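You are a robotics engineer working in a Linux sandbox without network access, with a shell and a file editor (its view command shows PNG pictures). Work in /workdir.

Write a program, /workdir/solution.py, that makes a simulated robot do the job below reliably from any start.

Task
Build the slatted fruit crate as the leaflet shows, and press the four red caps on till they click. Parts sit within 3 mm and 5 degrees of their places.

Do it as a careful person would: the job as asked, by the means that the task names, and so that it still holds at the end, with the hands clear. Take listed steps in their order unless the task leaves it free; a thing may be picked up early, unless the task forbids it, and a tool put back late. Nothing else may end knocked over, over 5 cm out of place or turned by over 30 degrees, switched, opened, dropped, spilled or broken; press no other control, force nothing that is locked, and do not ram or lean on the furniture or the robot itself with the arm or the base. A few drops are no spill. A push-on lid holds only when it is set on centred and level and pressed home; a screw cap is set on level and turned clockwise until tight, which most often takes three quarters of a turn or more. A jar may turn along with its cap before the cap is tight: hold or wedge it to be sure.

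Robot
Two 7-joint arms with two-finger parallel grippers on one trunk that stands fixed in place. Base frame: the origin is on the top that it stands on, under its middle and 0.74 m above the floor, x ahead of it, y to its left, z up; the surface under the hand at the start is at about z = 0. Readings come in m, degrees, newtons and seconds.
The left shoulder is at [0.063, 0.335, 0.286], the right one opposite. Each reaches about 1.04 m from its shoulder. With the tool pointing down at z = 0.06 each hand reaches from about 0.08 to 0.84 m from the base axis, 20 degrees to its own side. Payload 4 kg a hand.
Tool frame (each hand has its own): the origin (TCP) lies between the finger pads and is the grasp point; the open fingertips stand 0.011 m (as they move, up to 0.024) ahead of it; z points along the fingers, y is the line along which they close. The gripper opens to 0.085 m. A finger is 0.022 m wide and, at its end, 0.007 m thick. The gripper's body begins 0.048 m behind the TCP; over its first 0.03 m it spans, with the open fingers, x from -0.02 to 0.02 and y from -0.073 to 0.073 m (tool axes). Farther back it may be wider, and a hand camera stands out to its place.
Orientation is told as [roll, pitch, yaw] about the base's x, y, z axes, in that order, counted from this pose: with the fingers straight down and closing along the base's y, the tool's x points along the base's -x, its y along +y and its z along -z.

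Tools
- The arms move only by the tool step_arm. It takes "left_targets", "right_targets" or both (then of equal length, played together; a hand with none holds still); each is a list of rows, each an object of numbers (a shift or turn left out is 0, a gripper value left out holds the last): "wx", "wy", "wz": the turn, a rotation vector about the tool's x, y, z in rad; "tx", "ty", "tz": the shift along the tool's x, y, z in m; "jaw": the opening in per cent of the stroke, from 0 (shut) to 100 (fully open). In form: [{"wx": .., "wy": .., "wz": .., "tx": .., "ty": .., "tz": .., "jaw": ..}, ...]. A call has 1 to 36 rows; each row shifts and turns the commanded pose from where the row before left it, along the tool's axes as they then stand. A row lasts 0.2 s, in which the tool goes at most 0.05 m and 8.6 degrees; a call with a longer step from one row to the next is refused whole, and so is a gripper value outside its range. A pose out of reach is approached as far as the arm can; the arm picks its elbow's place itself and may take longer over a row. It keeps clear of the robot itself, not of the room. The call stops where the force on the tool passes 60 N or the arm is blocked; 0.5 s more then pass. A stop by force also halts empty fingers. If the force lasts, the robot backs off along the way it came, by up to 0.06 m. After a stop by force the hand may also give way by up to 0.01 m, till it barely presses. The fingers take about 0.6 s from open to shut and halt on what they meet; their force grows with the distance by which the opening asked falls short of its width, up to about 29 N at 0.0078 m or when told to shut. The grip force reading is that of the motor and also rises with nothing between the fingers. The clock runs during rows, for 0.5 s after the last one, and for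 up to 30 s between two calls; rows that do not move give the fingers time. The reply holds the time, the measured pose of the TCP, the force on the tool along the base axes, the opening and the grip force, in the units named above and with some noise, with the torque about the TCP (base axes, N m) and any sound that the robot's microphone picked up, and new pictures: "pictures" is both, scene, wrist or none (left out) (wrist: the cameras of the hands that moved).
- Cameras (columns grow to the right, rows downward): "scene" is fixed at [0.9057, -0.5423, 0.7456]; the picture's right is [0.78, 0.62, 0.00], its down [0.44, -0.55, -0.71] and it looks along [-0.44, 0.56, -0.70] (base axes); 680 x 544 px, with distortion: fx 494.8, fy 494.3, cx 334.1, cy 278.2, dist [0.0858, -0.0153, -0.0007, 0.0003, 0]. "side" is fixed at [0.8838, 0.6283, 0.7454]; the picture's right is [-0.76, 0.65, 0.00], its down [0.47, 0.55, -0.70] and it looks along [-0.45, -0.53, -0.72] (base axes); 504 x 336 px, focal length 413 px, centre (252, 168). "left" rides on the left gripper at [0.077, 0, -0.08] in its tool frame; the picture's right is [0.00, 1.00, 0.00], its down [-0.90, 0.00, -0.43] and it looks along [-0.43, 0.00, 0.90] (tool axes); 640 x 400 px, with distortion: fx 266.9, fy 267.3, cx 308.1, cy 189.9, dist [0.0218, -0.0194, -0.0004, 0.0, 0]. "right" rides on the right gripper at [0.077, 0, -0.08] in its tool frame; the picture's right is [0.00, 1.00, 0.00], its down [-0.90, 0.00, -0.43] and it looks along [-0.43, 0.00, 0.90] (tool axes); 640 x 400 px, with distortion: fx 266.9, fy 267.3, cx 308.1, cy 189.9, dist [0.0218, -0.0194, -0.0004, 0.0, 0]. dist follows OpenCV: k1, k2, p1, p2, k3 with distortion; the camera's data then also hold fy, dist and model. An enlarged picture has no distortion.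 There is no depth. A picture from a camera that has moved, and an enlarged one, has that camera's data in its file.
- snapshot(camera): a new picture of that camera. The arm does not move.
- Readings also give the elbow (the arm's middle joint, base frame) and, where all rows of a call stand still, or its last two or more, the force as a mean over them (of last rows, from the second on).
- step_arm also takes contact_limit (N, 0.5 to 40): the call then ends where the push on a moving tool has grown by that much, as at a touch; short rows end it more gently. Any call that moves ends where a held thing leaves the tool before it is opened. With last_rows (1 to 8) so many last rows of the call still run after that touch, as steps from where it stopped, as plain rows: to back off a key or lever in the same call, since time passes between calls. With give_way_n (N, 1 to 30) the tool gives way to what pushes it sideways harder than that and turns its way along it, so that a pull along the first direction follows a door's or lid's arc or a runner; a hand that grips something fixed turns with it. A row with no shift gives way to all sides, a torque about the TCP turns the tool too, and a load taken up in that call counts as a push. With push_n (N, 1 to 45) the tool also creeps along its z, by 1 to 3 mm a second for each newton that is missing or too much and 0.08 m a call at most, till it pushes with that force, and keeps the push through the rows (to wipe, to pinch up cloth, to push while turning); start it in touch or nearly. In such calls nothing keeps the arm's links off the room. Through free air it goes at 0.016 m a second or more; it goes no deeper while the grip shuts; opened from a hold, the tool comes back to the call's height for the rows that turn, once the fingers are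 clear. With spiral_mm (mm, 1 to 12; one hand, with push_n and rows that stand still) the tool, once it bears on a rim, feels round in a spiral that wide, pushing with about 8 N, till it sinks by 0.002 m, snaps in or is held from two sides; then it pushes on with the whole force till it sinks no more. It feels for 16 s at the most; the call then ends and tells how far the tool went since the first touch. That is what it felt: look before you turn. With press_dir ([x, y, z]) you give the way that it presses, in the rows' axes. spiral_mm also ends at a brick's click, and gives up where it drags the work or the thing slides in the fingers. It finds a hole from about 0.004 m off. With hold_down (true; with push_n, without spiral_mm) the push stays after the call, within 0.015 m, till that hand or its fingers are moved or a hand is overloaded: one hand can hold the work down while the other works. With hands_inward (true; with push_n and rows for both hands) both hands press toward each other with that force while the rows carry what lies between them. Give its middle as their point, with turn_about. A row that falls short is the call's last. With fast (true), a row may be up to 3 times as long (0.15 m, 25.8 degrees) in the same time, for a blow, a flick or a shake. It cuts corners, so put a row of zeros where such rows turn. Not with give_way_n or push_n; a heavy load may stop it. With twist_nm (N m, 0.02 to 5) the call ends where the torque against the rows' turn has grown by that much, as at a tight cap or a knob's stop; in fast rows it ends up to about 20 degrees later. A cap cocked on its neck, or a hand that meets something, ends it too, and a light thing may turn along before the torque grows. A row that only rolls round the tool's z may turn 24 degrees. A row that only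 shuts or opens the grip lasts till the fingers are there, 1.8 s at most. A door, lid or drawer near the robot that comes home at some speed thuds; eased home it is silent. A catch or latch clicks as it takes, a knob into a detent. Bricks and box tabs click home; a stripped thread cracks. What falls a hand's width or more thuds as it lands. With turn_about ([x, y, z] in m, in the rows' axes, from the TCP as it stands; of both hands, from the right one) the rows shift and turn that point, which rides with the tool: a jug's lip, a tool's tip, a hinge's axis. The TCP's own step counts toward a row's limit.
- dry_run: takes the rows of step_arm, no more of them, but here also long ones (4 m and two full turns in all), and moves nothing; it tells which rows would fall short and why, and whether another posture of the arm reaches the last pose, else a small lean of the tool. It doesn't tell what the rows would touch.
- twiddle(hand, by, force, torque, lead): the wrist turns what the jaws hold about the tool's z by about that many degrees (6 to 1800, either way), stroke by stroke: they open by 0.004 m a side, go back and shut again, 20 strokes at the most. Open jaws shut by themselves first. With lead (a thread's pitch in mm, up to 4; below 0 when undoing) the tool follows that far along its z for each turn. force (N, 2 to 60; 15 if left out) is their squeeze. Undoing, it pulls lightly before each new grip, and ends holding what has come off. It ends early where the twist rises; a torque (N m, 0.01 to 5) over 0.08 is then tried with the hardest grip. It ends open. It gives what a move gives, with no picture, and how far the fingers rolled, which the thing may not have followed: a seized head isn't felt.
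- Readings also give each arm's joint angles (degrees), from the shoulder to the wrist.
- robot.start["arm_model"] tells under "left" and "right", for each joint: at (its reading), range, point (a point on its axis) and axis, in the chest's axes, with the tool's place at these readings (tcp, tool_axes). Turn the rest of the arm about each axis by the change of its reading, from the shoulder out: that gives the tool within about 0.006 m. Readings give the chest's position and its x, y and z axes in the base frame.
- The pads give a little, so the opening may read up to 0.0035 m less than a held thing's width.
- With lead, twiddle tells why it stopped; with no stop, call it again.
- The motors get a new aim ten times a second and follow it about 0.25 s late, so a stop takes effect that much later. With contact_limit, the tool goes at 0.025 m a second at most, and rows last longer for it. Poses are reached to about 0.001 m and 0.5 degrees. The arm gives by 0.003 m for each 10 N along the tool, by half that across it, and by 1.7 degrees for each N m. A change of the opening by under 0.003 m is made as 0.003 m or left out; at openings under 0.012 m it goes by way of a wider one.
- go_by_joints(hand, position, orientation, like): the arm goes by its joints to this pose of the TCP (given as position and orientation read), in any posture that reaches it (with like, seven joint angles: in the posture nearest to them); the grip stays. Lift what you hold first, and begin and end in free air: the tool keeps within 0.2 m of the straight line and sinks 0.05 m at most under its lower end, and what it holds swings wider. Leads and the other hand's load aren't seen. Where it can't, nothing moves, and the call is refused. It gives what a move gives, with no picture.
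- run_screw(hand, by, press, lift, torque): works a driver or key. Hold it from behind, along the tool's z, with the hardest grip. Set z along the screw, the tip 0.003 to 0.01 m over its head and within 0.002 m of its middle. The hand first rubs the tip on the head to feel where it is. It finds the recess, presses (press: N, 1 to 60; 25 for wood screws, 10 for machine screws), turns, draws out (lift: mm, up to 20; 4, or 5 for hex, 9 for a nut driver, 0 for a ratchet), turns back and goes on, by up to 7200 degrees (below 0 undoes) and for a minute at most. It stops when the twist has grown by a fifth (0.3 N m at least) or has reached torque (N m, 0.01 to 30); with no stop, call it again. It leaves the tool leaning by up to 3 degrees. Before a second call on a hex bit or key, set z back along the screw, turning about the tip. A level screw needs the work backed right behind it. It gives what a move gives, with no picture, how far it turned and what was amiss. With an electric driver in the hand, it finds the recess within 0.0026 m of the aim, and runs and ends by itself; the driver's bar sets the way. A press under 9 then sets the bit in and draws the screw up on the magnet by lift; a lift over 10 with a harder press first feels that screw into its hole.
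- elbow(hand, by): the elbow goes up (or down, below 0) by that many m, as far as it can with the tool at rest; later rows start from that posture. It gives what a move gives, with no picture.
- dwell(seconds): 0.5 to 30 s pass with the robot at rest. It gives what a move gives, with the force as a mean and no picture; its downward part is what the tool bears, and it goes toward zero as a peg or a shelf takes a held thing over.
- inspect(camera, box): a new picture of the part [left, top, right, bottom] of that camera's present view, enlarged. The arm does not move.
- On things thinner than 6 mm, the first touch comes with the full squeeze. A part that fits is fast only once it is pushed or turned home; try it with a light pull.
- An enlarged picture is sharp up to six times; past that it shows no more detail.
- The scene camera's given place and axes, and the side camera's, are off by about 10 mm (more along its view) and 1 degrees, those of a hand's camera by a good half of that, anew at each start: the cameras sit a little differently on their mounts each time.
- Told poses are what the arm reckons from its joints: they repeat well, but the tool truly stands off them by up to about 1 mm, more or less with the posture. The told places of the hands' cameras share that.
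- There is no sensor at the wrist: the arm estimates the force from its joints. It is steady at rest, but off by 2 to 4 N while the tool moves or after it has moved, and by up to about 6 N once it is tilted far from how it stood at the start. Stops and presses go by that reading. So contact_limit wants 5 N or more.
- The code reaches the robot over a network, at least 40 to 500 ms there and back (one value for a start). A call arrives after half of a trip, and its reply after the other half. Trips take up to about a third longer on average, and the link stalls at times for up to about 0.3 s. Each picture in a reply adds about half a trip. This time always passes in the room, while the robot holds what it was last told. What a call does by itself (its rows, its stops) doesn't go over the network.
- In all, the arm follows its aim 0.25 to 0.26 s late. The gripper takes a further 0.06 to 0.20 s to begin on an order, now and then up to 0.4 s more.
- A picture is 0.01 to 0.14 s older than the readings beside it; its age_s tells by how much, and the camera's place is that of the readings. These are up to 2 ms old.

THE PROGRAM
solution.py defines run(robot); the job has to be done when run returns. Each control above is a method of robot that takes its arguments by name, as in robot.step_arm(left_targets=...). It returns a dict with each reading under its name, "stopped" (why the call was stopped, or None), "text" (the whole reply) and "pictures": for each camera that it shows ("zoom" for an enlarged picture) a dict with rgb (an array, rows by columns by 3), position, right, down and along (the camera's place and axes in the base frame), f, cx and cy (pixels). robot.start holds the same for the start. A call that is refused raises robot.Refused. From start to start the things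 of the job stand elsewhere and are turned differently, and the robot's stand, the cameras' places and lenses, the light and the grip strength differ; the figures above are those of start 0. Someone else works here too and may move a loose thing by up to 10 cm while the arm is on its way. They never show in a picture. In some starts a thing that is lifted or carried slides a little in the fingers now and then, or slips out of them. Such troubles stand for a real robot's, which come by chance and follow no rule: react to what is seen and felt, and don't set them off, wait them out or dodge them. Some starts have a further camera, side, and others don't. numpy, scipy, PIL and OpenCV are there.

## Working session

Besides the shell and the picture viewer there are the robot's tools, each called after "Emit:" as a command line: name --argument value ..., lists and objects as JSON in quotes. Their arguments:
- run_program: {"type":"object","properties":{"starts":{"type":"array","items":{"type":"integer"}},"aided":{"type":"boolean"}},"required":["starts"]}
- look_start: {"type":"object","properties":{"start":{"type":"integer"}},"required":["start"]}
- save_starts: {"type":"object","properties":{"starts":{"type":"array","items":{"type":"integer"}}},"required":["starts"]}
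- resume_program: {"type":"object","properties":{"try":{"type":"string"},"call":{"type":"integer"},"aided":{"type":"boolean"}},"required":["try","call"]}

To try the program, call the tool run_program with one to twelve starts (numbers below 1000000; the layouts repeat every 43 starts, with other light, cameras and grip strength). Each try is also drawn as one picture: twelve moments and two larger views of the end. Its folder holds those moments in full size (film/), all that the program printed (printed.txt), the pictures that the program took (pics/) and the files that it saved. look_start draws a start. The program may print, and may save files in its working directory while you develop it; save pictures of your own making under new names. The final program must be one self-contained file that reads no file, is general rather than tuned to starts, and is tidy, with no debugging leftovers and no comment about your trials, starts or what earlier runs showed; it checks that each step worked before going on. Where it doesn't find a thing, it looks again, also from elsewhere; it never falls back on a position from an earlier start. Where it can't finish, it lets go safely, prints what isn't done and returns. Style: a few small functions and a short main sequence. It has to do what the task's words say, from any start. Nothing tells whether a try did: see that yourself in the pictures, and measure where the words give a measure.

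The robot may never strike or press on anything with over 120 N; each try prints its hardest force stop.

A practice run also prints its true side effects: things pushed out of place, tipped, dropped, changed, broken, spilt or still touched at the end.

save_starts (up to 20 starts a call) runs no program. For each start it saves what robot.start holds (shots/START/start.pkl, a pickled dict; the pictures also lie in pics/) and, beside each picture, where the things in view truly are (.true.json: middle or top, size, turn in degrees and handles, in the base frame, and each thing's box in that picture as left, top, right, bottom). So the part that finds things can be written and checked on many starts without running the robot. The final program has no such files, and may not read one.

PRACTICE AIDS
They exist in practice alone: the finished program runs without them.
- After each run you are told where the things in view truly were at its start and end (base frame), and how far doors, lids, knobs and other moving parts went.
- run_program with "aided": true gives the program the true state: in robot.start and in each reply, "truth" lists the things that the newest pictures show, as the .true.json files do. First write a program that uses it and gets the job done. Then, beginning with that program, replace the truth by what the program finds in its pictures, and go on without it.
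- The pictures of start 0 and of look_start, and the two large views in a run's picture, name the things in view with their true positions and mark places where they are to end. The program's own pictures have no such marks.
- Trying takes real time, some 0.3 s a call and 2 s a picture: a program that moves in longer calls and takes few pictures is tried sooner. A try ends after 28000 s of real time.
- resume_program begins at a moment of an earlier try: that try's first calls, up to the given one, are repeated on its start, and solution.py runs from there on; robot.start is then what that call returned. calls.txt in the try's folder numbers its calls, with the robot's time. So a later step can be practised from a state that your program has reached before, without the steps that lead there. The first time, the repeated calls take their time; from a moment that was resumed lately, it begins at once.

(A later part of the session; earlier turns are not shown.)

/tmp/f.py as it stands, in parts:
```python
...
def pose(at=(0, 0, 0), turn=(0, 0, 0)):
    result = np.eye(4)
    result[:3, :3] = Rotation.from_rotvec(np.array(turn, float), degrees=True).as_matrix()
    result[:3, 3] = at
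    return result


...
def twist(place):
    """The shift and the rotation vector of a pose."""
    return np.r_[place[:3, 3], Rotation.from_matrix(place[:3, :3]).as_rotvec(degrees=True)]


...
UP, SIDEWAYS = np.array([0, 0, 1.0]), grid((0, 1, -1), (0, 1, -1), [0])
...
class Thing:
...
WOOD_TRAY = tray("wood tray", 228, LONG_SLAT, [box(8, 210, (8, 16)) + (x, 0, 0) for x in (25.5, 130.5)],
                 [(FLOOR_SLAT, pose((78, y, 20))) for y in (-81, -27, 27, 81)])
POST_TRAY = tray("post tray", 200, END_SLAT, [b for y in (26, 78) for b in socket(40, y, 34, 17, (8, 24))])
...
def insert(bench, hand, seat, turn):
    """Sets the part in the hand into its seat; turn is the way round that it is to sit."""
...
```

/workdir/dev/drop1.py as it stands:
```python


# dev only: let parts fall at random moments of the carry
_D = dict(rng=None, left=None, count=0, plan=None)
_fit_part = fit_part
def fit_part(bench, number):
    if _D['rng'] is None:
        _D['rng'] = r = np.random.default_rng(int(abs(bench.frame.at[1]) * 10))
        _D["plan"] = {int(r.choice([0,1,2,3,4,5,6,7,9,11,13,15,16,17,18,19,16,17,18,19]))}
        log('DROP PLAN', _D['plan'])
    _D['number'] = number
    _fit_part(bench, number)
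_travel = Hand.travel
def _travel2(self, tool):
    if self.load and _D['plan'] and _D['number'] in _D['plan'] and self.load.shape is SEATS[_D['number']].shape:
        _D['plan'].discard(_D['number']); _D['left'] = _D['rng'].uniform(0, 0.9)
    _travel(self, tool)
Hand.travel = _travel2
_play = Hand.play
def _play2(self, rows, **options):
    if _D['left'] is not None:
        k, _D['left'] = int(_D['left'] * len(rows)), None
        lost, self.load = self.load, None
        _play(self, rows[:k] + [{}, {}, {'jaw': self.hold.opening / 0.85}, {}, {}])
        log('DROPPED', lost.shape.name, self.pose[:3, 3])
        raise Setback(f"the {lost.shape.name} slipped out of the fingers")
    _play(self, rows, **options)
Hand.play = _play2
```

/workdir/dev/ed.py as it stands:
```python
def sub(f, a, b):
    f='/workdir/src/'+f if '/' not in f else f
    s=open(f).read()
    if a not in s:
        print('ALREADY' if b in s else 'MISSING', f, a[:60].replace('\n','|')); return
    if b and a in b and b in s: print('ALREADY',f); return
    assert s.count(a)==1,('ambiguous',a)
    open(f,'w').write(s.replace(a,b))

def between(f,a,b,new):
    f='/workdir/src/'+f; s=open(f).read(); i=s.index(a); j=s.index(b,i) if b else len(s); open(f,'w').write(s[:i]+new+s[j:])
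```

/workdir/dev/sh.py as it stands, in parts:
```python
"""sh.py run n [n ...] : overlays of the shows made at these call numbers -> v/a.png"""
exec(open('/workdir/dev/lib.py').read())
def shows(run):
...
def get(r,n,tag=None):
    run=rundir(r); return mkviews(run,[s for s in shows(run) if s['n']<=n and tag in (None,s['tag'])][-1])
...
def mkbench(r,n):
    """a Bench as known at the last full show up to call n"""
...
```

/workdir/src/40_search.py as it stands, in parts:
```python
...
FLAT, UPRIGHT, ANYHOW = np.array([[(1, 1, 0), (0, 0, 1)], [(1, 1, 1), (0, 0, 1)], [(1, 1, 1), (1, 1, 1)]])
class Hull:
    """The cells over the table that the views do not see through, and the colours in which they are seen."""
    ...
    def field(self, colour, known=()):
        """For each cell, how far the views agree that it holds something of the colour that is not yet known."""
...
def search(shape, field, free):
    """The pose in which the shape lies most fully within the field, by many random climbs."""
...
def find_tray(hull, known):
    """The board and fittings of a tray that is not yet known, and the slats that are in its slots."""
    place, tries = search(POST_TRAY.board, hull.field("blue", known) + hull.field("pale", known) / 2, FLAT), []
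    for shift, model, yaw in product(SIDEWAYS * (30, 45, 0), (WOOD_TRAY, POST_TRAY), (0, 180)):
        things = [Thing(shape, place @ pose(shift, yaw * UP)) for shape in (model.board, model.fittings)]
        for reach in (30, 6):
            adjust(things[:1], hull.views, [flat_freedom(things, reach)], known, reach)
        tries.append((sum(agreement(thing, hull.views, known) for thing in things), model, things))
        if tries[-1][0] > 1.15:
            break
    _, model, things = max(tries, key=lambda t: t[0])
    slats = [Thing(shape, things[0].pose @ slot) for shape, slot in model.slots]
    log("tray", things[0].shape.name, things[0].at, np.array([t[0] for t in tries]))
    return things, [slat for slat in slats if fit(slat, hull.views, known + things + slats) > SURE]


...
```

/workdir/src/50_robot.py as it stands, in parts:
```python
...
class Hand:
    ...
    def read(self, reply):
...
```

```bash
cd /workdir && export OMP_NUM_THREADS=1 && cat > /tmp/e5.py <<'EOF'
import sys; sys.path.insert(0,'/workdir/dev')
from ed import *
sub('40_search.py','''    place, tries = search(POST_TRAY.board, hull.field("blue", known) + hull.field("pale", known) / 2, FLAT), []
    for shift, model, yaw in product(SIDEWAYS * (30, 45, 0), (WOOD_TRAY, POST_TRAY), (0, 180)):
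        things = [Thing(shape, place @ pose(shift, yaw * UP)) for shape in (model.board, model.fittings)]
''','''    blue, pale, tries = hull.field("blue", known), hull.field("pale", known), []
    places = [search(POST_TRAY.board, blue + share * pale, FLAT) for share in (0.5, 0.4, 0.6, 0.3)]
    for y, place, model, yaw in product((0, 25, -25), places, (WOOD_TRAY, POST_TRAY), (0, 180)):
        things = [Thing(shape, place @ pose((0, y, 0), yaw * UP)) for shape in (model.board, model.fittings)]
''')
EOF
python3 /tmp/e5.py; cat > dev/t20.py <<'EOF'
"""find the trays again in saved surveys"""
exec(open('/workdir/dev/sh.py').read())
for a in sys.argv[1:]:
    r,n=a.split(':'); n=int(n); t0=time.time()
    V,T,O=get(r,n,'survey'); b=mkbench(r,n); true=mkbench(r,35).trays[::2]; hull=Hull(V[:12]); known=list(b.crate); o=[]
    for k in range(2):
        things,slats=find_tray(hull,known); known+=things+slats
        t=[t for t in true if t.shape is things[0].shape][0]; e=twist(inv(t.pose)@things[0].pose); o.append('%s %d %d %d (%d)'%(t.shape.name[0],e[0],e[1],e[5],len(slats)))
    print(a,', '.join(o),round(time.time()-t0),flush=True)
EOF
(timeout 550 python3 dev/t20.py 030_start90:875 025_start26:590 025_start29:384 028_start58:680 025_start27:33 025_start28:32 030_start89:33 025_start24:32 026_start29:32 030_start59:33 > /tmp/o1 &  timeout 550 python3 dev/t20.py 025_start29:428 028_start58:865 025_start55:474 030_start102:32 028_start67:32 030_start91:32 028_start70:32 030_start93:33 030_start92:33 028_start64:32 > /tmp/o2; wait); cat /tmp/o1 /tmp/o2
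```

```text
030_start90:875 w 0 -1 0 (0), p -1 0 0 (0) 18
025_start26:590 w 0 0 0 (2), p 0 0 0 (2) 18
025_start29:384 w 0 0 0 (1), p 0 0 0 (4) 18
028_start58:680 w 0 0 0 (1), p 0 0 0 (0) 20
025_start27:33 p 0 0 0 (4), w 0 0 0 (8) 37
025_start28:32 p 0 0 0 (4), w 0 0 0 (8) 39
030_start89:33 p 0 0 0 (4), w 0 0 0 (8) 38
025_start24:32 w 0 0 0 (8), p 0 0 0 (4) 41
026_start29:32 p 0 0 0 (4), w 0 0 0 (8) 30
030_start59:33 w 0 0 0 (8), p 0 0 0 (4) 36
025_start29:428 w 0 -1 0 (1), p 0 0 0 (4) 27
028_start58:865 w 0 0 0 (0), p 0 0 0 (0) 18
025_start55:474 p 0 0 0 (4), w 0 0 0 (4) 34
030_start102:32 w 0 0 0 (8), p 0 0 0 (4) 37
028_start67:32 p 0 0 0 (4), w 0 0 0 (8) 39
030_start91:32 p 0 0 0 (4), w 0 0 0 (8) 36
028_start70:32 p 0 0 0 (4), w 0 0 0 (8) 38
030_start93:33 p 0 0 0 (4), w 0 0 0 (8) 38
030_start92:33 w 0 0 0 (8), p 0 0 0 (4) 36
028_start64:32 p 0 0 0 (4), w 0 0 0 (8) 38
```

```bash
cd /workdir && ./mk dev/drop1.py
```

```text
(no output)
```

Emit:
run_program --starts '[89,90,95,96,97,98,99,100,101,103,104,105]'

```text
start 89: the program ran to its end; ended at 1983 s after 867 calls; force stops 0; side effects: none; picture: runs/032_start89/film.png
truly, at the start (base frame, m): crate bottom frame middle [0.495, -0.084, 0.01], turned -85.0 degrees; floor slat middle [0.569, -0.447, 0.02], turned 88.0 degrees; corner post middle [0.6, 0.106, 0.06], turned -76.0 degrees; long side slat middle [0.458, -0.362, 0.028], turned 88.0 degrees; green end slat middle [0.459, 0.18, 0.028], turned 90.0 degrees; floor slat middle [0.57, -0.393, 0.02], turned 88.0 degrees; corner post middle [0.623, 0.318, 0.052], turned -179.0 degrees; long side slat middle [0.424, -0.361, 0.028], turned 88.0 degrees; green end slat middle [0.425, 0.18, 0.028], turned 90.0 degrees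; floor slat middle [0.572, -0.339, 0.02], turned 88.0 degrees; corner post middle [0.476, 0.216, 0.053], turned 123.0 degrees; long side slat middle [0.389, -0.36, 0.028], turned 88.0 degrees; green end slat middle [0.39, 0.18, 0.028], turned 90.0 degrees; floor slat middle [0.574, -0.285, 0.02], turned 88.0 degrees; corner post middle [0.579, 0.308, 0.052], turned -88.0 degrees; long side slat middle [0.354, -0.359, 0.028], turned 88.0 degrees
truly, at the end (base frame, m): crate bottom frame middle [0.495, -0.084, 0.01], turned -85.0 degrees; floor slat middle [0.488, -0.009, 0.016], turned 95.0 degrees; corner post middle [0.419, -0.206, 0.058], turned -86.0 degrees; long side slat middle [0.409, -0.092, 0.08], turned 95.0 degrees; green end slat middle [0.505, -0.199, 0.08], turned 5.0 degrees; floor slat middle [0.501, -0.158, 0.016], turned 95.0 degrees; corner post middle [0.571, 0.039, 0.058], turned -175.0 degrees; long side slat middle [0.582, -0.076, 0.08], turned 96.0 degrees; green end slat middle [0.485, 0.03, 0.08], turned -175.0 degrees; floor slat middle [0.497, -0.108, 0.016], turned 95.0 degrees; corner post middle [0.592, -0.19, 0.058], turned 95.0 degrees; long side slat middle [0.408, -0.092, 0.04], turned 95.0 degrees; green end slat middle [0.505, -0.199, 0.04], turned -175.0 degrees; floor slat middle [0.493, -0.059, 0.016], turned 95.0 degrees; corner post middle [0.398, 0.023, 0.058], turned -85.0 degrees; long side slat middle [0.582, -0.076, 0.04], turned 95.0 degrees
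Setback: the green slat slipped out of the fingers

start 90: the program ran to its end; ended at 2259 s after 921 calls; force stops 0; side effects: none; picture: runs/032_start90/film.png
truly, at the start (base frame, m): crate bottom frame middle [0.502, -0.139, 0.01], turned 92.0 degrees; floor slat middle [0.615, -0.506, 0.02], turned 88.0 degrees; corner post middle [0.576, 0.043, 0.062], turned 88.0 degrees; long side slat middle [0.505, -0.421, 0.028], turned 88.0 degrees; green end slat middle [0.503, 0.123, 0.028], turned 88.0 degrees; floor slat middle [0.617, -0.452, 0.02], turned 88.0 degrees; corner post middle [0.645, 0.258, 0.052], turned -9.0 degrees; long side slat middle [0.471, -0.419, 0.028], turned 88.0 degrees; green end slat middle [0.468, 0.124, 0.028], turned 88.0 degrees; floor slat middle [0.619, -0.398, 0.02], turned 88.0 degrees; corner post middle [0.54, 0.14, 0.06], turned 143.0 degrees; long side slat middle [0.436, -0.418, 0.028], turned 88.0 degrees; green end slat middle [0.433, 0.125, 0.028], turned 88.0 degrees; floor slat middle [0.622, -0.344, 0.02], turned 88.0 degrees; corner post middle [0.581, 0.199, 0.062], turned 88.0 degrees; long side slat middle [0.401, -0.417, 0.028], turned 88.0 degrees
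truly, at the end (base frame, m): crate bottom frame middle [0.502, -0.139, 0.01], turned 92.0 degrees; floor slat middle [0.5, -0.063, 0.016], turned 92.0 degrees; corner post middle [0.593, -0.251, 0.058], turned 91.0 degrees; long side slat middle [0.416, -0.142, 0.08], turned -88.0 degrees; green end slat middle [0.506, -0.254, 0.08], turned 2.0 degrees; floor slat middle [0.501, -0.114, 0.016], turned 91.0 degrees; corner post middle [0.412, -0.026, 0.058], turned 2.0 degrees; long side slat middle [0.59, -0.135, 0.04], turned -88.0 degrees; green end slat middle [0.498, -0.023, 0.04], turned 2.0 degrees; floor slat middle [0.503, -0.163, 0.016], turned 92.0 degrees; corner post middle [0.419, -0.256, 0.058], turned 91.0 degrees; long side slat middle [0.59, -0.136, 0.08], turned -88.0 degrees; green end slat middle [0.499, -0.023, 0.08], turned -178.0 degrees; floor slat middle [0.504, -0.213, 0.016], turned 92.0 degrees; corner post middle [0.585, -0.021, 0.058], turned 92.0 degrees; long side slat middle [0.416, -0.142, 0.04], turned -88.0 degrees
Setback: the green slat slipped out of the fingers
Setback: the cap slipped out of the fingers

start 95: the program ran to its end; ended at 2296 s after 661 calls; force stops 0; side effects: none; picture: runs/032_start95/film.png
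truly, at the start (base frame, m): crate bottom frame middle [0.464, 0.072, 0.01], turned 86.0 degrees; floor slat middle [0.623, -0.299, 0.02], turned 92.0 degrees; corner post middle [0.585, 0.252, 0.062], turned 90.0 degrees; long side slat middle [0.508, -0.222, 0.028], turned 92.0 degrees; green end slat middle [0.51, 0.33, 0.028], turned 90.0 degrees; floor slat middle [0.621, -0.245, 0.02], turned 92.0 degrees; corner post middle [0.585, 0.304, 0.062], turned 90.0 degrees; long side slat middle [0.473, -0.223, 0.028], turned 92.0 degrees; green end slat middle [0.475, 0.33, 0.028], turned 90.0 degrees; floor slat middle [0.62, -0.191, 0.02], turned 92.0 degrees; corner post middle [0.545, 0.362, 0.06], turned -168.0 degrees; long side slat middle [0.438, -0.224, 0.028], turned 92.0 degrees; green end slat middle [0.44, 0.33, 0.028], turned 90.0 degrees; floor slat middle [0.618, -0.137, 0.02], turned 92.0 degrees; corner post middle [0.373, 0.405, 0.052], turned 169.0 degrees; long side slat middle [0.403, -0.225, 0.028], turned 92.0 degrees
truly, at the end (base frame, m): crate bottom frame middle [0.464, 0.072, 0.01], turned 86.0 degrees; floor slat middle [0.46, -0.003, 0.016], turned 86.0 degrees; corner post middle [0.559, 0.181, 0.058], turned 86.0 degrees; long side slat middle [0.508, -0.222, 0.028], turned 92.0 degrees; green end slat middle [0.51, 0.33, 0.028], turned 90.0 degrees; floor slat middle [0.463, 0.047, 0.016], turned 86.0 degrees; corner post middle [0.317, 0.249, 0.013], turned 172.0 degrees; long side slat middle [0.473, -0.223, 0.028], turned 92.0 degrees; green end slat middle [0.475, 0.33, 0.028], turned 90.0 degrees; floor slat middle [0.466, 0.097, 0.016], turned 87.0 degrees; corner post middle [0.544, -0.048, 0.058], turned 177.0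 degrees; long side slat middle [0.438, -0.224, 0.028], turned 92.0 degrees; green end slat middle [0.44, 0.33, 0.028], turned 90.0 degrees; floor slat middle [0.469, 0.146, 0.016], turned 86.0 degrees; corner post middle [0.37, -0.037, 0.058], turned 176.0 degrees; long side slat middle [0.403, -0.225, 0.028], turned 92.0 degrees
Setback: the post slipped out of the fingers
Setback: there is no way to get a post to its seat
Setback: there is no way to get a post to its seat
Setback: there is no way to get a post to its seat
Setback: there is no way to get a post to its seat
Setback: there is no way to get a post to its seat
Setback: there is no way to get a post to its seat
Setback: there is no way to get a post to its seat
Not done: 1 of the 4 posts
Not done: 4 of the 4 green slats
Not done: 4 of the 4 long slats
Not done: 4 of the 4 caps

start 96: the program ran to its end; ended at 2422 s after 905 calls; force stops 0; side effects: none; picture: runs/032_start96/film.png
truly, at the start (base frame, m): crate bottom frame middle [0.516, -0.079, 0.01], turned 86.0 degrees; floor slat middle [0.623, -0.456, 0.02], turned 90.0 degrees; corner post middle [0.585, 0.102, 0.062], turned 90.0 degrees; long side slat middle [0.51, -0.375, 0.028], turned 90.0 degrees; green end slat middle [0.51, 0.18, 0.028], turned 90.0 degrees; floor slat middle [0.623, -0.402, 0.02], turned 90.0 degrees; corner post middle [0.675, 0.308, 0.052], turned 79.0 degrees; long side slat middle [0.475, -0.375, 0.028], turned 90.0 degrees; green end slat middle [0.475, 0.18, 0.028], turned 90.0 degrees; floor slat middle [0.623, -0.348, 0.02], turned 90.0 degrees; corner post middle [0.544, 0.204, 0.06], turned 53.0 degrees; long side slat middle [0.44, -0.375, 0.028], turned 90.0 degrees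; green end slat middle [0.44, 0.18, 0.028], turned 90.0 degrees; floor slat middle [0.623, -0.294, 0.02], turned 90.0 degrees; corner post middle [0.592, 0.298, 0.052], turned -178.0 degrees; long side slat middle [0.405, -0.375, 0.028], turned 90.0 degrees
truly, at the end (base frame, m): crate bottom frame middle [0.516, -0.08, 0.01], turned 87.0 degrees; floor slat middle [0.521, -0.004, 0.016], turned 87.0 degrees; corner post middle [0.596, -0.2, 0.058], turned 86.0 degrees; long side slat middle [0.604, -0.085, 0.08], turned -93.0 degrees; green end slat middle [0.524, 0.036, 0.08], turned 176.0 degrees; floor slat middle [0.518, -0.054, 0.016], turned 87.0 degrees; corner post middle [0.437, 0.041, 0.058], turned 87.0 degrees; long side slat middle [0.43, -0.073, 0.04], turned -94.0 degrees; green end slat middle [0.51, -0.195, 0.08], turned -4.0 degrees; floor slat middle [0.515, -0.104, 0.016], turned 87.0 degrees; corner post middle [0.61, 0.03, 0.058], turned 87.0 degrees; long side slat middle [0.424, -0.257, 0.007], turned -178.0 degrees; green end slat middle [0.524, 0.035, 0.04], turned 176.0 degrees; floor slat middle [0.512, -0.155, 0.016], turned 86.0 degrees; corner post middle [0.422, -0.189, 0.058], turned 174.0 degrees; long side slat middle [0.604, -0.084, 0.04], turned -94.0 degrees
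Setback: the long slat slipped out of the fingers
Setback: there is no way to get a long slat to its seat
Setback: there is no way to get a long slat to its seat
Setback: there is no way to get a long slat to its seat
Setback: there is no way to get a long slat to its seat
Setback: there is no way to get a long slat to its seat
Setback: there is no way to get a long slat to its seat
Setback: there is no way to get a long slat to its seat
Setback: there is no way to get a long slat to its seat
Not done: 1 of the 4 long slats
Not done: 4 of the 4 caps

start 97: the program ran to its end; ended at 2314 s after 875 calls; force stops 0; side effects: none; picture: runs/032_start97/film.png
truly, at the start (base frame, m): crate bottom frame middle [0.5, -0.04, 0.01], turned 90.0 degrees; floor slat middle [0.615, -0.397, 0.02], turned 89.0 degrees; corner post middle [0.585, 0.152, 0.062], turned 90.0 degrees; long side slat middle [0.503, -0.314, 0.028], turned 89.0 degrees; green end slat middle [0.51, 0.23, 0.028], turned 90.0 degrees; floor slat middle [0.616, -0.343, 0.02], turned 89.0 degrees; corner post middle [0.585, 0.204, 0.062], turned 90.0 degrees; long side slat middle [0.468, -0.314, 0.028], turned 89.0 degrees; green end slat middle [0.475, 0.23, 0.028], turned 90.0 degrees; floor slat middle [0.616, -0.289, 0.02], turned 89.0 degrees; corner post middle [0.545, 0.261, 0.06], turned 118.0 degrees; long side slat middle [0.433, -0.313, 0.028], turned 89.0 degrees; green end slat middle [0.44, 0.23, 0.028], turned 90.0 degrees; floor slat middle [0.617, -0.235, 0.02], turned 89.0 degrees; corner post middle [0.675, 0.368, 0.052], turned -127.0 degrees; long side slat middle [0.398, -0.313, 0.028], turned 89.0 degrees
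truly, at the end (base frame, m): crate bottom frame middle [0.5, -0.04, 0.01], turned 90.0 degrees; floor slat middle [0.5, 0.034, 0.016], turned 90.0 degrees; corner post middle [0.587, -0.155, 0.058], turned 90.0 degrees; long side slat middle [0.587, -0.04, 0.08], turned 90.0 degrees; green end slat middle [0.501, -0.156, 0.08], turned -180.0 degrees; floor slat middle [0.5, -0.016, 0.016], turned 90.0 degrees; corner post middle [0.413, -0.155, 0.058], turned 90.0 degrees; long side slat middle [0.414, -0.041, 0.08], turned 90.0 degrees; green end slat middle [0.501, 0.074, 0.08], turned -180.0 degrees; floor slat middle [0.5, -0.065, 0.016], turned 90.0 degrees; corner post middle [0.413, 0.074, 0.058], turned 90.0 degrees; long side slat middle [0.587, -0.041, 0.04], turned 90.0 degrees; green end slat middle [0.5, -0.156, 0.04], turned -180.0 degrees; floor slat middle [0.501, -0.115, 0.016], turned 90.0 degrees; corner post middle [0.587, 0.074, 0.058], turned -90.0 degrees; long side slat middle [0.413, -0.041, 0.04], turned 90.0 degrees
Setback: the long slat slipped out of the fingers

start 98: the program ran to its end; ended at 2819 s after 1119 calls; force stops 0; side effects: none; picture: runs/032_start98/film.png
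truly, at the start (base frame, m): crate bottom frame middle [0.541, 0.029, 0.01], turned -172.0 degrees; floor slat middle [0.623, -0.306, 0.02], turned 90.0 degrees; corner post middle [0.526, 0.263, 0.05], turned 84.0 degrees; long side slat middle [0.51, -0.225, 0.028], turned 90.0 degrees; green end slat middle [0.509, 0.33, 0.028], turned 90.0 degrees; floor slat middle [0.623, -0.252, 0.02], turned 90.0 degrees; corner post middle [0.523, 0.442, 0.052], turned 15.0 degrees; long side slat middle [0.475, -0.225, 0.028], turned 90.0 degrees; green end slat middle [0.475, 0.33, 0.028], turned 90.0 degrees; floor slat middle [0.623, -0.198, 0.02], turned 90.0 degrees; corner post middle [0.676, 0.302, 0.021], turned -37.0 degrees; long side slat middle [0.44, -0.225, 0.028], turned 90.0 degrees; green end slat middle [0.44, 0.33, 0.028], turned 90.0 degrees; floor slat middle [0.623, -0.144, 0.02], turned 90.0 degrees; corner post middle [0.37, 0.371, 0.052], turned 73.0 degrees; long side slat middle [0.405, -0.225, 0.028], turned 90.0 degrees
truly, at the end (base frame, m): crate bottom frame middle [0.541, 0.029, 0.01], turned -172.0 degrees; floor slat middle [0.515, 0.026, 0.016], turned 8.0 degrees; corner post middle [0.667, -0.04, 0.058], turned -172.0 degrees; long side slat middle [0.553, -0.057, 0.08], turned 8.0 degrees; green end slat middle [0.427, 0.013, 0.08], turned 98.0 degrees; floor slat middle [0.615, 0.04, 0.016], turned -172.0 degrees; corner post middle [0.439, -0.073, 0.058], turned 7.0 degrees; long side slat middle [0.529, 0.116, 0.04], turned 8.0 degrees; green end slat middle [0.655, 0.045, 0.08], turned 98.0 degrees; floor slat middle [0.565, 0.033, 0.016], turned -172.0 degrees; corner post middle [0.643, 0.131, 0.058], turned 98.0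 degrees; long side slat middle [0.554, -0.056, 0.04], turned 8.0 degrees; green end slat middle [0.655, 0.045, 0.04], turned 98.0 degrees; floor slat middle [0.466, 0.019, 0.016], turned -172.0 degrees; corner post middle [0.415, 0.099, 0.058], turned 8.0 degrees; long side slat middle [0.529, 0.116, 0.08], turned -172.0 degrees
Setback: the floor slat slipped out of the fingers
Setback: the fingers missed the floor slat
Setback: the floor slat slipped out of the fingers
Setback: there is no way to get a floor slat to its seat
Setback: the long slat slipped out of the fingers
Setback: the cap slipped out of the fingers

start 99: the program ran to its end; ended at 3180 s after 932 calls; force stops 0; side effects: none; picture: runs/032_start99/film.png
truly, at the start (base frame, m): crate bottom frame middle [0.444, -0.076, 0.01], turned -175.0 degrees; floor slat middle [0.565, -0.406, 0.02], turned 93.0 degrees; corner post middle [0.66, 0.169, 0.025], turned -99.0 degrees; long side slat middle [0.449, -0.331, 0.028], turned 93.0 degrees; green end slat middle [0.46, 0.23, 0.028], turned 90.0 degrees; floor slat middle [0.563, -0.352, 0.02], turned 93.0 degrees; corner post middle [0.535, 0.204, 0.062], turned 90.0 degrees; long side slat middle [0.414, -0.332, 0.028], turned 93.0 degrees; green end slat middle [0.425, 0.23, 0.028], turned 90.0 degrees; floor slat middle [0.56, -0.298, 0.02], turned 93.0 degrees; corner post middle [0.47, 0.403, 0.013], turned 175.0 degrees; long side slat middle [0.379, -0.334, 0.028], turned 93.0 degrees; green end slat middle [0.39, 0.23, 0.028], turned 90.0 degrees; floor slat middle [0.558, -0.244, 0.02], turned 93.0 degrees; corner post middle [0.624, 0.307, 0.021], turned 172.0 degrees; long side slat middle [0.344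, -0.335, 0.028], turned 93.0 degrees
truly, at the end (base frame, m): crate bottom frame middle [0.445, -0.038, 0.01], turned -165.0 degrees; floor slat middle [0.372, -0.058, 0.016], turned -165.0 degrees; corner post middle [0.578, -0.092, 0.058], turned 106.0 degrees; long side slat middle [0.449, -0.331, 0.028], turned 93.0 degrees; green end slat middle [0.46, 0.23, 0.028], turned 90.0 degrees; floor slat middle [0.421, -0.045, 0.016], turned -165.0 degrees; corner post middle [0.252, -0.223, 0.013], turned -5.0 degrees; long side slat middle [0.414, -0.332, 0.028], turned 93.0 degrees; green end slat middle [0.425, 0.23, 0.028], turned 90.0 degrees; floor slat middle [0.468, -0.031, 0.016], turned -165.0 degrees; corner post middle [0.357, -0.152, 0.058], turned -165.0 degrees; long side slat middle [0.379, -0.334, 0.028], turned 93.0 degrees; green end slat middle [0.389, 0.23, 0.028], turned 90.0 degrees; floor slat middle [0.517, -0.018, 0.016], turned -165.0 degrees; corner post middle [0.311, 0.016, 0.058], turned -75.0 degrees; long side slat middle [0.343, -0.338, 0.028], turned 93.0 degrees
Setback: a post is not in its seat
Setback: there is no way to get a post to its seat
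Setback: there is no way to get a post to its seat
Setback: there is no way to get a post to its seat
Setback: there is no way to get a post to its seat
Setback: there is no way to get a post to its seat
Setback: there is no way to get a post to its seat
Setback: there is no way to get a post to its seat
Setback: there is no way to get a post to its seat
Not done: 1 of the 4 posts
Not done: 4 of the 4 green slats
Not done: 4 of the 4 long slats
Not done: 4 of the 4 caps

start 100: the program ran to its end; ended at 2749 s after 999 calls; force stops 0; side effects: none; picture: runs/032_start100/film.png
truly, at the start (base frame, m): crate bottom frame middle [0.511, -0.158, 0.01], turned 89.0 degrees; floor slat middle [0.62, -0.508, 0.02], turned 90.0 degrees; corner post middle [0.638, 0.03, 0.06], turned 75.0 degrees; long side slat middle [0.507, -0.427, 0.028], turned 90.0 degrees; green end slat middle [0.501, 0.125, 0.028], turned 89.0 degrees; floor slat middle [0.62, -0.454, 0.02], turned 90.0 degrees; corner post middle [0.567, 0.286, 0.013], turned -27.0 degrees; long side slat middle [0.472, -0.427, 0.028], turned 90.0 degrees; green end slat middle [0.466, 0.125, 0.028], turned 89.0 degrees; floor slat middle [0.619, -0.4, 0.02], turned 90.0 degrees; corner post middle [0.673, 0.259, 0.052], turned 30.0 degrees; long side slat middle [0.437, -0.427, 0.028], turned 90.0 degrees; green end slat middle [0.431, 0.126, 0.028], turned 89.0 degrees; floor slat middle [0.619, -0.346, 0.02], turned 90.0 degrees; corner post middle [0.533, 0.109, 0.06], turned -5.0 degrees; long side slat middle [0.402, -0.428, 0.028], turned 90.0 degrees
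truly, at the end (base frame, m): 
Setback: the floor slat slipped out of the fingers
Setback: there is no way to get a floor slat to its seat
Setback: the green slat slipped out of the fingers
Setback: the cap is no longer where it was

start 101: the program ran to its end; ended at 2396 s after 1010 calls; force stops 0; side effects: none; picture: runs/032_start101/film.png
truly, at the start (base frame, m): crate bottom frame middle [0.429, 0.01, 0.01], turned 90.0 degrees; floor slat middle [0.573, -0.356, 0.02], turned 90.0 degrees; corner post middle [0.532, 0.201, 0.062], turned 96.0 degrees; long side slat middle [0.46, -0.275, 0.028], turned 90.0 degrees; green end slat middle [0.449, 0.27, 0.028], turned 96.0 degrees; floor slat middle [0.573, -0.302, 0.02], turned 90.0 degrees; corner post middle [0.644, 0.222, 0.021], turned -76.0 degrees; long side slat middle [0.425, -0.275, 0.028], turned 90.0 degrees; green end slat middle [0.414, 0.267, 0.028], turned 96.0 degrees; floor slat middle [0.573, -0.248, 0.02], turned 90.0 degrees; corner post middle [0.52, 0.305, 0.062], turned 96.0 degrees; long side slat middle [0.39, -0.275, 0.028], turned 90.0 degrees; green end slat middle [0.379, 0.263, 0.028], turned 96.0 degrees; floor slat middle [0.573, -0.194, 0.02], turned 90.0 degrees; corner post middle [0.442, 0.4, 0.013], turned 109.0 degrees; long side slat middle [0.355, -0.275, 0.028], turned 90.0 degrees
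truly, at the end (base frame, m): 
Setback: the floor slat slipped out of the fingers
Setback: the post is no longer where it was
Setback: the green slat slipped out of the fingers
Setback: the long slat slipped out of the fingers

start 103: the program ran to its end; ended at 2540 s after 937 calls; force stops 0; side effects: none; picture: runs/032_start103/film.png
truly, at the start (base frame, m): crate bottom frame middle [0.513, -0.15, 0.01], turned 92.0 degrees; floor slat middle [0.623, -0.506, 0.02], turned 90.0 degrees; corner post middle [0.505, 0.004, 0.052], turned -80.0 degrees; long side slat middle [0.51, -0.425, 0.028], turned 90.0 degrees; green end slat middle [0.51, 0.13, 0.028], turned 90.0 degrees; floor slat middle [0.623, -0.452, 0.02], turned 90.0 degrees; corner post middle [0.585, 0.104, 0.062], turned 90.0 degrees; long side slat middle [0.475, -0.425, 0.028], turned 90.0 degrees; green end slat middle [0.475, 0.13, 0.028], turned 90.0 degrees; floor slat middle [0.623, -0.398, 0.02], turned 90.0 degrees; corner post middle [0.585, 0.156, 0.062], turned 90.0 degrees; long side slat middle [0.44, -0.425, 0.028], turned 90.0 degrees; green end slat middle [0.44, 0.13, 0.028], turned 90.0 degrees; floor slat middle [0.623, -0.344, 0.02], turned 90.0 degrees; corner post middle [0.544, 0.226, 0.06], turned -142.0 degrees; long side slat middle [0.405, -0.425, 0.028], turned 90.0 degrees
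truly, at the end (base frame, m): crate bottom frame middle [0.514, -0.15, 0.01], turned 92.0 degrees; floor slat middle [0.516, -0.226, 0.016], turned 92.0 degrees; corner post middle [0.604, -0.262, 0.058], turned -88.0 degrees; long side slat middle [0.427, -0.153, 0.08], turned -88.0 degrees; green end slat middle [0.511, -0.036, 0.04], turned -178.0 degrees; floor slat middle [0.514, -0.175, 0.016], turned 92.0 degrees; corner post middle [0.43, -0.268, 0.058], turned 92.0 degrees; long side slat middle [0.601, -0.147, 0.08], turned -88.0 degrees; green end slat middle [0.517, -0.265, 0.04], turned 2.0 degrees; floor slat middle [0.512, -0.125, 0.016], turned 91.0 degrees; corner post middle [0.598, -0.032, 0.058], turned 92.0 degrees; long side slat middle [0.426, -0.153, 0.04], turned -88.0 degrees; green end slat middle [0.517, -0.265, 0.08], turned 2.0 degrees; floor slat middle [0.511, -0.076, 0.016], turned 92.0 degrees; corner post middle [0.423, -0.038, 0.058], turned -178.0 degrees; long side slat middle [0.601, -0.148, 0.04], turned -88.0 degrees
Setback: the floor slat slipped out of the fingers
Setback: the green slat slipped out of the fingers
Setback: the cap slipped out of the fingers

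start 104: the program ran to its end; ended at 1986 s after 852 calls; force stops 0; side effects: none; picture: runs/032_start104/film.png
truly, at the start (base frame, m): crate bottom frame middle [0.535, 0.002, 0.01], turned -3.0 degrees; floor slat middle [0.623, -0.356, 0.02], turned 90.0 degrees; corner post middle [0.523, 0.165, 0.052], turned -20.0 degrees; long side slat middle [0.51, -0.275, 0.028], turned 90.0 degrees; green end slat middle [0.51, 0.28, 0.028], turned 90.0 degrees; floor slat middle [0.623, -0.302, 0.02], turned 90.0 degrees; corner post middle [0.618, 0.26, 0.06], turned 95.0 degrees; long side slat middle [0.475, -0.275, 0.028], turned 90.0 degrees; green end slat middle [0.475, 0.28, 0.028], turned 90.0 degrees; floor slat middle [0.623, -0.248, 0.02], turned 90.0 degrees; corner post middle [0.585, 0.306, 0.062], turned 90.0 degrees; long side slat middle [0.44, -0.275, 0.028], turned 90.0 degrees; green end slat middle [0.44, 0.28, 0.028], turned 90.0 degrees; floor slat middle [0.623, -0.194, 0.02], turned 90.0 degrees; corner post middle [0.635, 0.46, 0.013], turned 79.0 degrees; long side slat middle [0.405, -0.275, 0.028], turned 90.0 degrees
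truly, at the end (base frame, m): crate bottom frame middle [0.536, 0.002, 0.01], turned -3.0 degrees; floor slat middle [0.46, 0.006, 0.016], turned 177.0 degrees; corner post middle [0.425, 0.095, 0.058], turned -2.0 degrees; long side slat middle [0.54, 0.089, 0.08], turned -3.0 degrees; green end slat middle [0.651, -0.003, 0.08], turned 87.0 degrees; floor slat middle [0.511, 0.003, 0.016], turned 177.0 degrees; corner post middle [0.646, -0.09, 0.058], turned 87.0 degrees; long side slat middle [0.531, -0.084, 0.08], turned -3.0 degrees; green end slat middle [0.422, 0.008, 0.08], turned 87.0 degrees; floor slat middle [0.561, 0.001, 0.016], turned 177.0 degrees; corner post middle [0.417, -0.079, 0.058], turned 87.0 degrees; long side slat middle [0.54, 0.089, 0.04], turned -3.0 degrees; green end slat middle [0.651, -0.003, 0.04], turned 87.0 degrees; floor slat middle [0.61, -0.002, 0.016], turned 177.0 degrees; corner post middle [0.655, 0.083, 0.058], turned 87.0 degrees; long side slat middle [0.531, -0.084, 0.04], turned -3.0 degrees
Setback: the cap slipped out of the fingers

start 105: the program ran to its end; ended at 2624 s after 1028 calls; force stops 0; side effects: none; picture: runs/032_start105/film.png
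truly, at the start (base frame, m): crate bottom frame middle [0.487, -0.029, 0.01], turned 84.0 degrees; floor slat middle [0.623, -0.406, 0.02], turned 90.0 degrees; corner post middle [0.541, 0.18, 0.06], turned 170.0 degrees; long side slat middle [0.51, -0.325, 0.028], turned 90.0 degrees; green end slat middle [0.51, 0.23, 0.028], turned 90.0 degrees; floor slat middle [0.623, -0.352, 0.02], turned 90.0 degrees; corner post middle [0.68, 0.36, 0.052], turned 64.0 degrees; long side slat middle [0.475, -0.325, 0.028], turned 90.0 degrees; green end slat middle [0.475, 0.23, 0.028], turned 90.0 degrees; floor slat middle [0.623, -0.298, 0.02], turned 90.0 degrees; corner post middle [0.585, 0.256, 0.062], turned 90.0 degrees; long side slat middle [0.44, -0.325, 0.028], turned 90.0 degrees; green end slat middle [0.44, 0.23, 0.028], turned 90.0 degrees; floor slat middle [0.623, -0.244, 0.02], turned 90.0 degrees; corner post middle [0.594, 0.353, 0.052], turned 156.0 degrees; long side slat middle [0.405, -0.325, 0.028], turned 90.0 degrees
truly, at the end (base frame, m): crate bottom frame middle [0.487, -0.03, 0.01], turned 84.0 degrees; floor slat middle [0.489, -0.005, 0.016], turned 84.0 degrees; corner post middle [0.389, -0.135, 0.058], turned 173.0 degrees; long side slat middle [0.401, -0.021, 0.08], turned 84.0 degrees; green end slat middle [0.5, 0.084, 0.08], turned 174.0 degrees; floor slat middle [0.495, 0.044, 0.016], turned 84.0 degrees; corner post middle [0.413, 0.093, 0.058], turned 84.0 degrees; long side slat middle [0.401, -0.022, 0.04], turned 84.0 degrees; green end slat middle [0.475, -0.145, 0.08], turned 174.0 degrees; floor slat middle [0.485, -0.055, 0.016], turned 84.0 degrees; corner post middle [0.562, -0.154, 0.058], turned 84.0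 degrees; long side slat middle [0.574, -0.04, 0.04], turned 84.0 degrees; green end slat middle [0.5, 0.083, 0.04], turned 174.0 degrees; floor slat middle [0.479, -0.105, 0.016], turned 84.0 degrees; corner post middle [0.586, 0.075, 0.058], turned 174.0 degrees; long side slat middle [0.573, -0.04, 0.08], turned 84.0 degrees
Setback: the floor slat slipped out of the fingers
Setback: the cap has slid too far in the fingers
Setback: the cap is no longer where it was
Setback: there is no way to get a cap to its seat
Setback: there is no way to get a cap to its seat
```

```bash
cd /workdir && N=12 ./E 032; grep -l "hardest press" runs/032*/log.txt
```

```text
== 032_start89
[359] DROPPED green slat [432.7 43. 174.5]
[359] SETBACK the green slat slipped out of the fingers
[867] DONE []
[867] end 3491 real s; cpu 368
== 032_start90
[365] reply stopped in row 7 (right hand): the held thing left the tool heard: thud
[366] SETBACK the green slat slipped out of the fingers
[818] reply heard: thud
[818] DROPPED cap [515.8 24.9 160. ]
[818] SETBACK the cap slipped out of the fingers
[921] DONE []
[921] end 3750 real s; cpu 355
== 032_start95
[307] reply heard: thud
[307] DROPPED post [419.5 211.7 227.2]
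[307] SETBACK the post slipped out of the fingers
[341] MAKE ROOM by sliding post [366.01 228.72 18.12] [-45. 21. 0.] [366.03 228.72 60.11] 82.62 [-0. -0.]
[347] SETBACK there is no way to get a post to its seat
[381] MAKE ROOM by sliding post [365.95 228.7 17.88] [-45. 21. 0.] [365.96 228.7 59.89] -97.23 [-0. 0.]
[387] SETBACK there is no way to get a post to its seat
[421] MAKE ROOM by sliding post [337.05 238.19 15.01] [-24. 15. 0.] [367.72 240.85 55.2 ] -8.01 [-14.85 2.09]
[427] SETBACK there is no way to get a post to its seat
[485] MISSING ['post']
[486] SETBACK there is no way to get a post to its seat
[543] MISSING ['post']
== 032_start96
[436] DROPPED long slat [435.9 -232.3 175.3]
[436] SETBACK the long slat slipped out of the fingers
[615] MAKE ROOM by sliding long slat [462.85 -231.96 8.15] [-45. -21. 0.] [462.85 -231.96 39.38] 79.41 [-0. -0
[620] SETBACK there is no way to get a long slat to its seat
[655] MAKE ROOM by sliding long slat [462.65 -232.26 7.95] [-39. -21. 0.] [462.65 -232.26 38.85] -100.61 [0. 0
[660] SETBACK there is no way to get a long slat to its seat
[696] MAKE ROOM by sliding long slat [462.31 -232.39 7.54] [-39. -21. 0.] [461.03 -239.18 38.42] -10.67 [14.74
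[701] SETBACK there is no way to get a long slat to its seat
[736] MAKE ROOM by sliding long slat [462.42 -232.13 7.46] [-21. -24. 0.] [454.15 -237.83 40.27] 79.52 [12.02 
[741] SETBACK there is no way to get a long slat to its seat
[776] MAKE ROOM by sliding long slat [462.47 -231.94 7.29] [-21. -24. 0.] [468.18 -240.2 40.03] 79.66 [17.45 1
[781] SETBACK there is no way to get a long slat to its seat
== 032_start97
[446] DROPPED long slat [510.1 -146.4 174.9]
[446] SETBACK the long slat slipped out of the fingers
[875] DONE []
[875] end 3619 real s; cpu 319
== 032_start98
[50] reply stopped in row 6 (right hand): the held thing left the tool heard: thud
[51] SETBACK the floor slat slipped out of the fingers
[137] JAW OFF right 44 45.2
[137] SETBACK the fingers missed the floor slat
[225] MAKE ROOM floor slat [622.05 -188.55 20.76] 37.29 38
[232] set_down floor slat [529.25 -428.6 4.43] 36.0
[234] SETBACK the floor slat slipped out of the fingers
[275] MAKE ROOM by sliding floor slat [621.75 -228.72 20.12] [-6. -12. 0.] [621.75 -228.72 48.38] -3.04 [-0. 0
[281] SETBACK there is no way to get a floor slat to its seat
[620] SETBACK the long slat slipped out of the fingers
[933] DROPPED cap [665.2 355.8 96.8]
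[933] SETBACK the cap slipped out of the fingers
== 032_start99
[405] reply heard: thud, thud
[415] SETBACK a post is not in its seat
[550] MAKE ROOM by sliding post [287.08 -196.55 13.31] [-15. -12. 0.] [293.99 -196.65 52.36] -0.91 [0.24 15. ]
[556] SETBACK there is no way to get a post to its seat
[592] MAKE ROOM by sliding green slat [302.37 -86.72 8.1 ] [-45. -15. 0.] [309.13 -85.24 41.54] 12.37 [-3.21 1
[597] SETBACK there is no way to get a post to its seat
[632] MAKE ROOM by sliding green slat [303.2 -86.15 3.43] [-24. -33. 0.] [308.84 -85.02 32.75] 11.88 [-2.51 12
[639] SETBACK there is no way to get a post to its seat
[697] MISSING ['post']
[698] SETBACK there is no way to get a post to its seat
[755] MISSING ['post']
[756] SETBACK there is no way to get a post to its seat
== 032_start100
[48] reply stopped in row 6 (right hand): the held thing left the tool heard: thud
[49] SETBACK the floor slat slipped out of the fingers
[162] MAKE ROOM by sliding floor slat [619.45 -399.45 20.45] [6. -9. 0.] [619.45 -399.45 48.72] 0.28 [-0. -0.]
[168] SETBACK there is no way to get a floor slat to its seat
[612] reply heard: thud
[612] DROPPED green slat [500.5 122.8 142.3]
[612] SETBACK the green slat slipped out of the fingers
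[808] SETBACK the cap is no longer where it was
[999] DONE []
[999] end 4309 real s; cpu 466
== 032_start101
[155] SETBACK the floor slat slipped out of the fingers
[347] SETBACK the post is no longer where it was
[478] DROPPED green slat [379.8 260.7 111.1]
[478] SETBACK the green slat slipped out of the fingers
[592] SETBACK the long slat slipped out of the fingers
[1010] DONE []
[1010] end 4001 real s; cpu 489
== 032_start103
[118] reply heard: thud
[118] DROPPED floor slat [595.6 -330.1 158.5]
[118] SETBACK the floor slat slipped out of the fingers
[361] SETBACK the green slat slipped out of the fingers
[855] reply stopped in row 12 (left hand): the held thing left the tool heard: thud
[856] SETBACK the cap slipped out of the fingers
[937] DONE []
[937] end 4141 real s; cpu 432
== 032_start104
[674] reply heard: thud
[674] DROPPED cap [529.8 189.7 162.5]
[674] SETBACK the cap slipped out of the fingers
[852] DONE []
[852] end 3399 real s; cpu 332
== 032_start105
[122] reply heard: thud
[122] DROPPED floor slat [582.5 -248.6 158.1]
[122] SETBACK the floor slat slipped out of the fingers
[715] SETBACK the cap has slid too far in the fingers
[715] set_down cap [654.07 415.79 7.33] 42.26
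[758] SETBACK the cap is no longer where it was
x2 [904] SETBACK there is no way to get a cap to its seat
[1028] DONE []
[1028] end 4313 real s; cpu 546
```

```bash
cd /workdir && W=200 ./L 032_start99 360 416 'xxx' | tail -42; sed -n '396,410p' runs/032_start99/calls.txt; awk '($1>=396 && $1<=410) {print}' runs/032_start99/joints.txt | cut -c1-170
```

```text
[365] sight post slip [0.58 -0.32 -0.74 -0.29 0.03 -0.03] [0.87 0.88 0.94 0.98]
[368] sight post slip [0.66 -0.42 -0.98 -0.38 -0.03 -0.04] [0.83 0.84 0.93 0.98]
[368] line_up 0.76 [0.35 0.07 0.5 -0.23 -0.38 0.16]
[369] line_up 0.24 [-0.53 0.24 0.4 -0.23 -0.38 0.16]
[370] lower 7 [0.01 -0.1 0.8 ] [1. 0.5 -0.2]
[371] lower 6.6 [0.01 -0.2 -0.8 ] [1.3 0.4 0.6]
[380] check 0 0.99 [0.06 -0.29 -0.16 -0.02 0.05 0.15]
[380] check 1 0.91 [-0.03 0.52 -0.17 -0.27 0.04 0. ]
[380] check 2 0.75 [0.28 -0.19 -0.14 0.06 0.11 0.09]
[380] check 3 0.78 [0.31 -0.19 -0.01 -0.1 0.06 -0.29]
[380] check 4 0.8 [-0.08 0.07 -0.4 -0.15 0.08 0.54]
[380] check 5 0.82 [0.14 0.28 -0.22 0.03 0.11 0.91]
[380] check 6 0.9 [0.12 -0.2 -0.14 -0.02 -0.11 0.23]
[380] check 7 0.92 [-0.05 0.47 -0.5 0.13 0.03 -0.14]
[388] recognise green slat 0.85 [355. 229.86 28.2 ] [0.01 -0. 1. ]
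[388] plan 8 0.6 [('left', 18, ([355.11, 227.84, 47.62]), -90.07, ([0.07, 0.35])), ('left', 18, ([329.44, -87.18, 59.44]), -85.31, ([-0., 0.]))]
[392] grasp green slat [355.1 230.03 28.26] 0.98
[394] jaw left 6.1 [-0.1 -1. 2.7]
[399] sight green slat slip [-0.16 0.03 0.53 -0.13 -0.04 0.09] [0.97 0.91 0.84 0.91]
[402] sight green slat slip [-0.33 -0.04 0.56 -0.32 -0.1 0.08] [0.92 0.93 0.91 0.91]
[402] line_up 0.31 [0.02 -0.22 -0.43 0.32 0. 0.15]
[403] line_up 0.16 [0.13 -0.13 -0.53 0.32 0. -0.05]
[404] lower 7 [0.12 -0.19 0.1 ] [-0.5 0. 3.2]
[405] reply heard: thud, thud
[406] lower 77.38 [0.41 -0.07 -0.28] [-0.2 -1.4 4.2]
[415] searched [5.04 43.94 -0.43 0. 0. 9.82]
[415] check 0 0.88 [0.16 0.42 0.63 0.14 0.06 0.02]
[415] check 1 0.74 [-0.38 -0.37 0.54 0.1 0.1 -0.13]
[415] check 2 0.63 [0.53 0.69 0.54 -0.09 0.09 -0.04]
[415] check 3 0.66 [0.23 0.54 0.41 -0.01 0.05 -0.15]
[415] check 4 0.16 [-0.36 -0.83 -0.32 0.26 -0.25 0.62]
[415] check 5 0.82 [0.01 -0.23 0.29 0.12 0.04 0.59]
[415] check 6 0.09 [-0.14 -0.55 -0.17 -0.07 0.09 0.23]
[415] check 7 0.05 [-0.07 0.5 -0.53 0.02 0. -0.12]
[415] check 8 0.1 [0.17 -0.46 -0.58 0.11 0.21 -0.36]
[415] SETBACK a post is not in its seat
396 955.3 s step_arm
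397 956.8 s step_arm
398 957.0 s inspect
399 957.4 s inspect
400 961.0 s step_arm
401 961.2 s inspect
402 961.6 s inspect
403 964.3 s step_arm
404 967.0 s step_arm
405 974.9 s step_arm
406 976.6 s step_arm
407 978.1 s step_arm
408 980.4 s step_arm
409 982.7 s step_arm
410 984.6 s step_arm
396 40.4 35.3 -27.1 87.1 17.3 61.6 13.9 -44.0 23.4 -18.8 57.7 7.4 100.2 27.7 0.3294 -0.0876 0.1743 0.4499 -0.5866 0.4184 0.247 0.178 0.6312 0.1751 -0.4488 0.673
397 40.5 35.8 -26.8 88.0 17.6 60.3 13.6 -44.0 23.4 -18.8 57.7 7.4 100.2 27.7 0.3292 -0.0868 0.1655 0.4499 -0.5866 0.4184 0.2488 0.176 0.6288 0.1751 -0.4488 0.673
400 40.8 37.5 -26.1 89.5 18.5 57.2 13.0 -44.0 23.4 -18.8 57.7 7.4 100.2 27.7 0.3301 -0.0872 0.144 0.4499 -0.5866 0.4184 0.2559 0.169 0.6211 0.1751 -0.4488 0.673
403 40.8 37.5 -26.2 89.5 18.5 57.3 13.1 -44.0 23.4 -18.8 57.7 7.4 100.2 27.7 0.33 -0.0871 0.1439 0.45 -0.5865 0.4184 0.2562 0.1681 0.6209 0.1751 -0.4488 0.673
404 41.0 38.1 -25.9 89.9 18.8 56.3 12.9 -44.0 23.4 -18.8 57.7 7.4 100.2 27.7 0.3302 -0.0872 0.1368 0.4499 -0.5866 0.4184 0.2581 0.1659 0.6191 0.1751 -0.4488 0.673
405 42.9 44.4 -23.0 93.5 22.1 47.0 10.4 -44.0 23.4 -18.8 57.7 7.4 100.2 27.7 0.3303 -0.0873 0.0646 0.4499 -0.5866 0.4184 0.2779 0.1352 0.5881 0.1751 -0.4488 0.673
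406 42.8 44.8 -22.9 93.8 22.3 46.1 10.4 -44.0 23.4 -18.8 57.7 7.4 100.2 27.7 0.3303 -0.0876 0.0597 0.4499 -0.5866 0.4184 0.28 0.134 0.5859 0.1751 -0.4488 0.673
407 42.8 44.8 -22.7 93.9 22.2 46.0 10.1 -44.0 23.4 -18.8 57.7 7.4 100.2 27.7 0.3307 -0.0869 0.0593 0.4499 -0.5866 0.4184 0.28 0.134 0.5859 0.1751 -0.4488 0.673
408 41.7 40.8 -24.6 91.9 20.1 52.0 11.7 -44.0 23.4 -18.8 57.7 7.4 100.2 27.7 0.3304 -0.0869 0.104 0.4499 -0.5866 0.4184 0.268 0.1529 0.6062 0.1751 -0.4488 0.673
409 44.0 41.5 -27.1 64.5 18.2 77.9 21.4 -44.0 23.4 -18.8 57.7 7.4 100.2 27.8 0.3691 -0.146 0.2291 0.4499 -0.5866 0.4184 0.263 0.142 0.6029 0.1751 -0.4488 0.673
410 44.0 41.5 -27.1 64.6 18.2 77.9 21.4 -44.0 23.4 -18.8 57.7 7.4 100.2 27.7 0.3691 -0.1459 0.2291 0.4499 -0.5866 0.4184 0.263 0.142 0.6029 0.1751 -0.4488 0.673
```

```bash
cd /workdir && export OMP_NUM_THREADS=1 && S=0.7 C=3 python3 dev/sh.py 032_start99 404 415; grep -B12 -A3 -m1 "thud" runs/028_start57/log.txt | cut -c1-200 | tail -5; grep -n "thud" runs/028_start57/log.txt runs/018_start0/log.txt
```

```text
runs/018_start0/log.txt:119:[260 600s]   reply  heard: thud, thud, thud, thud
```

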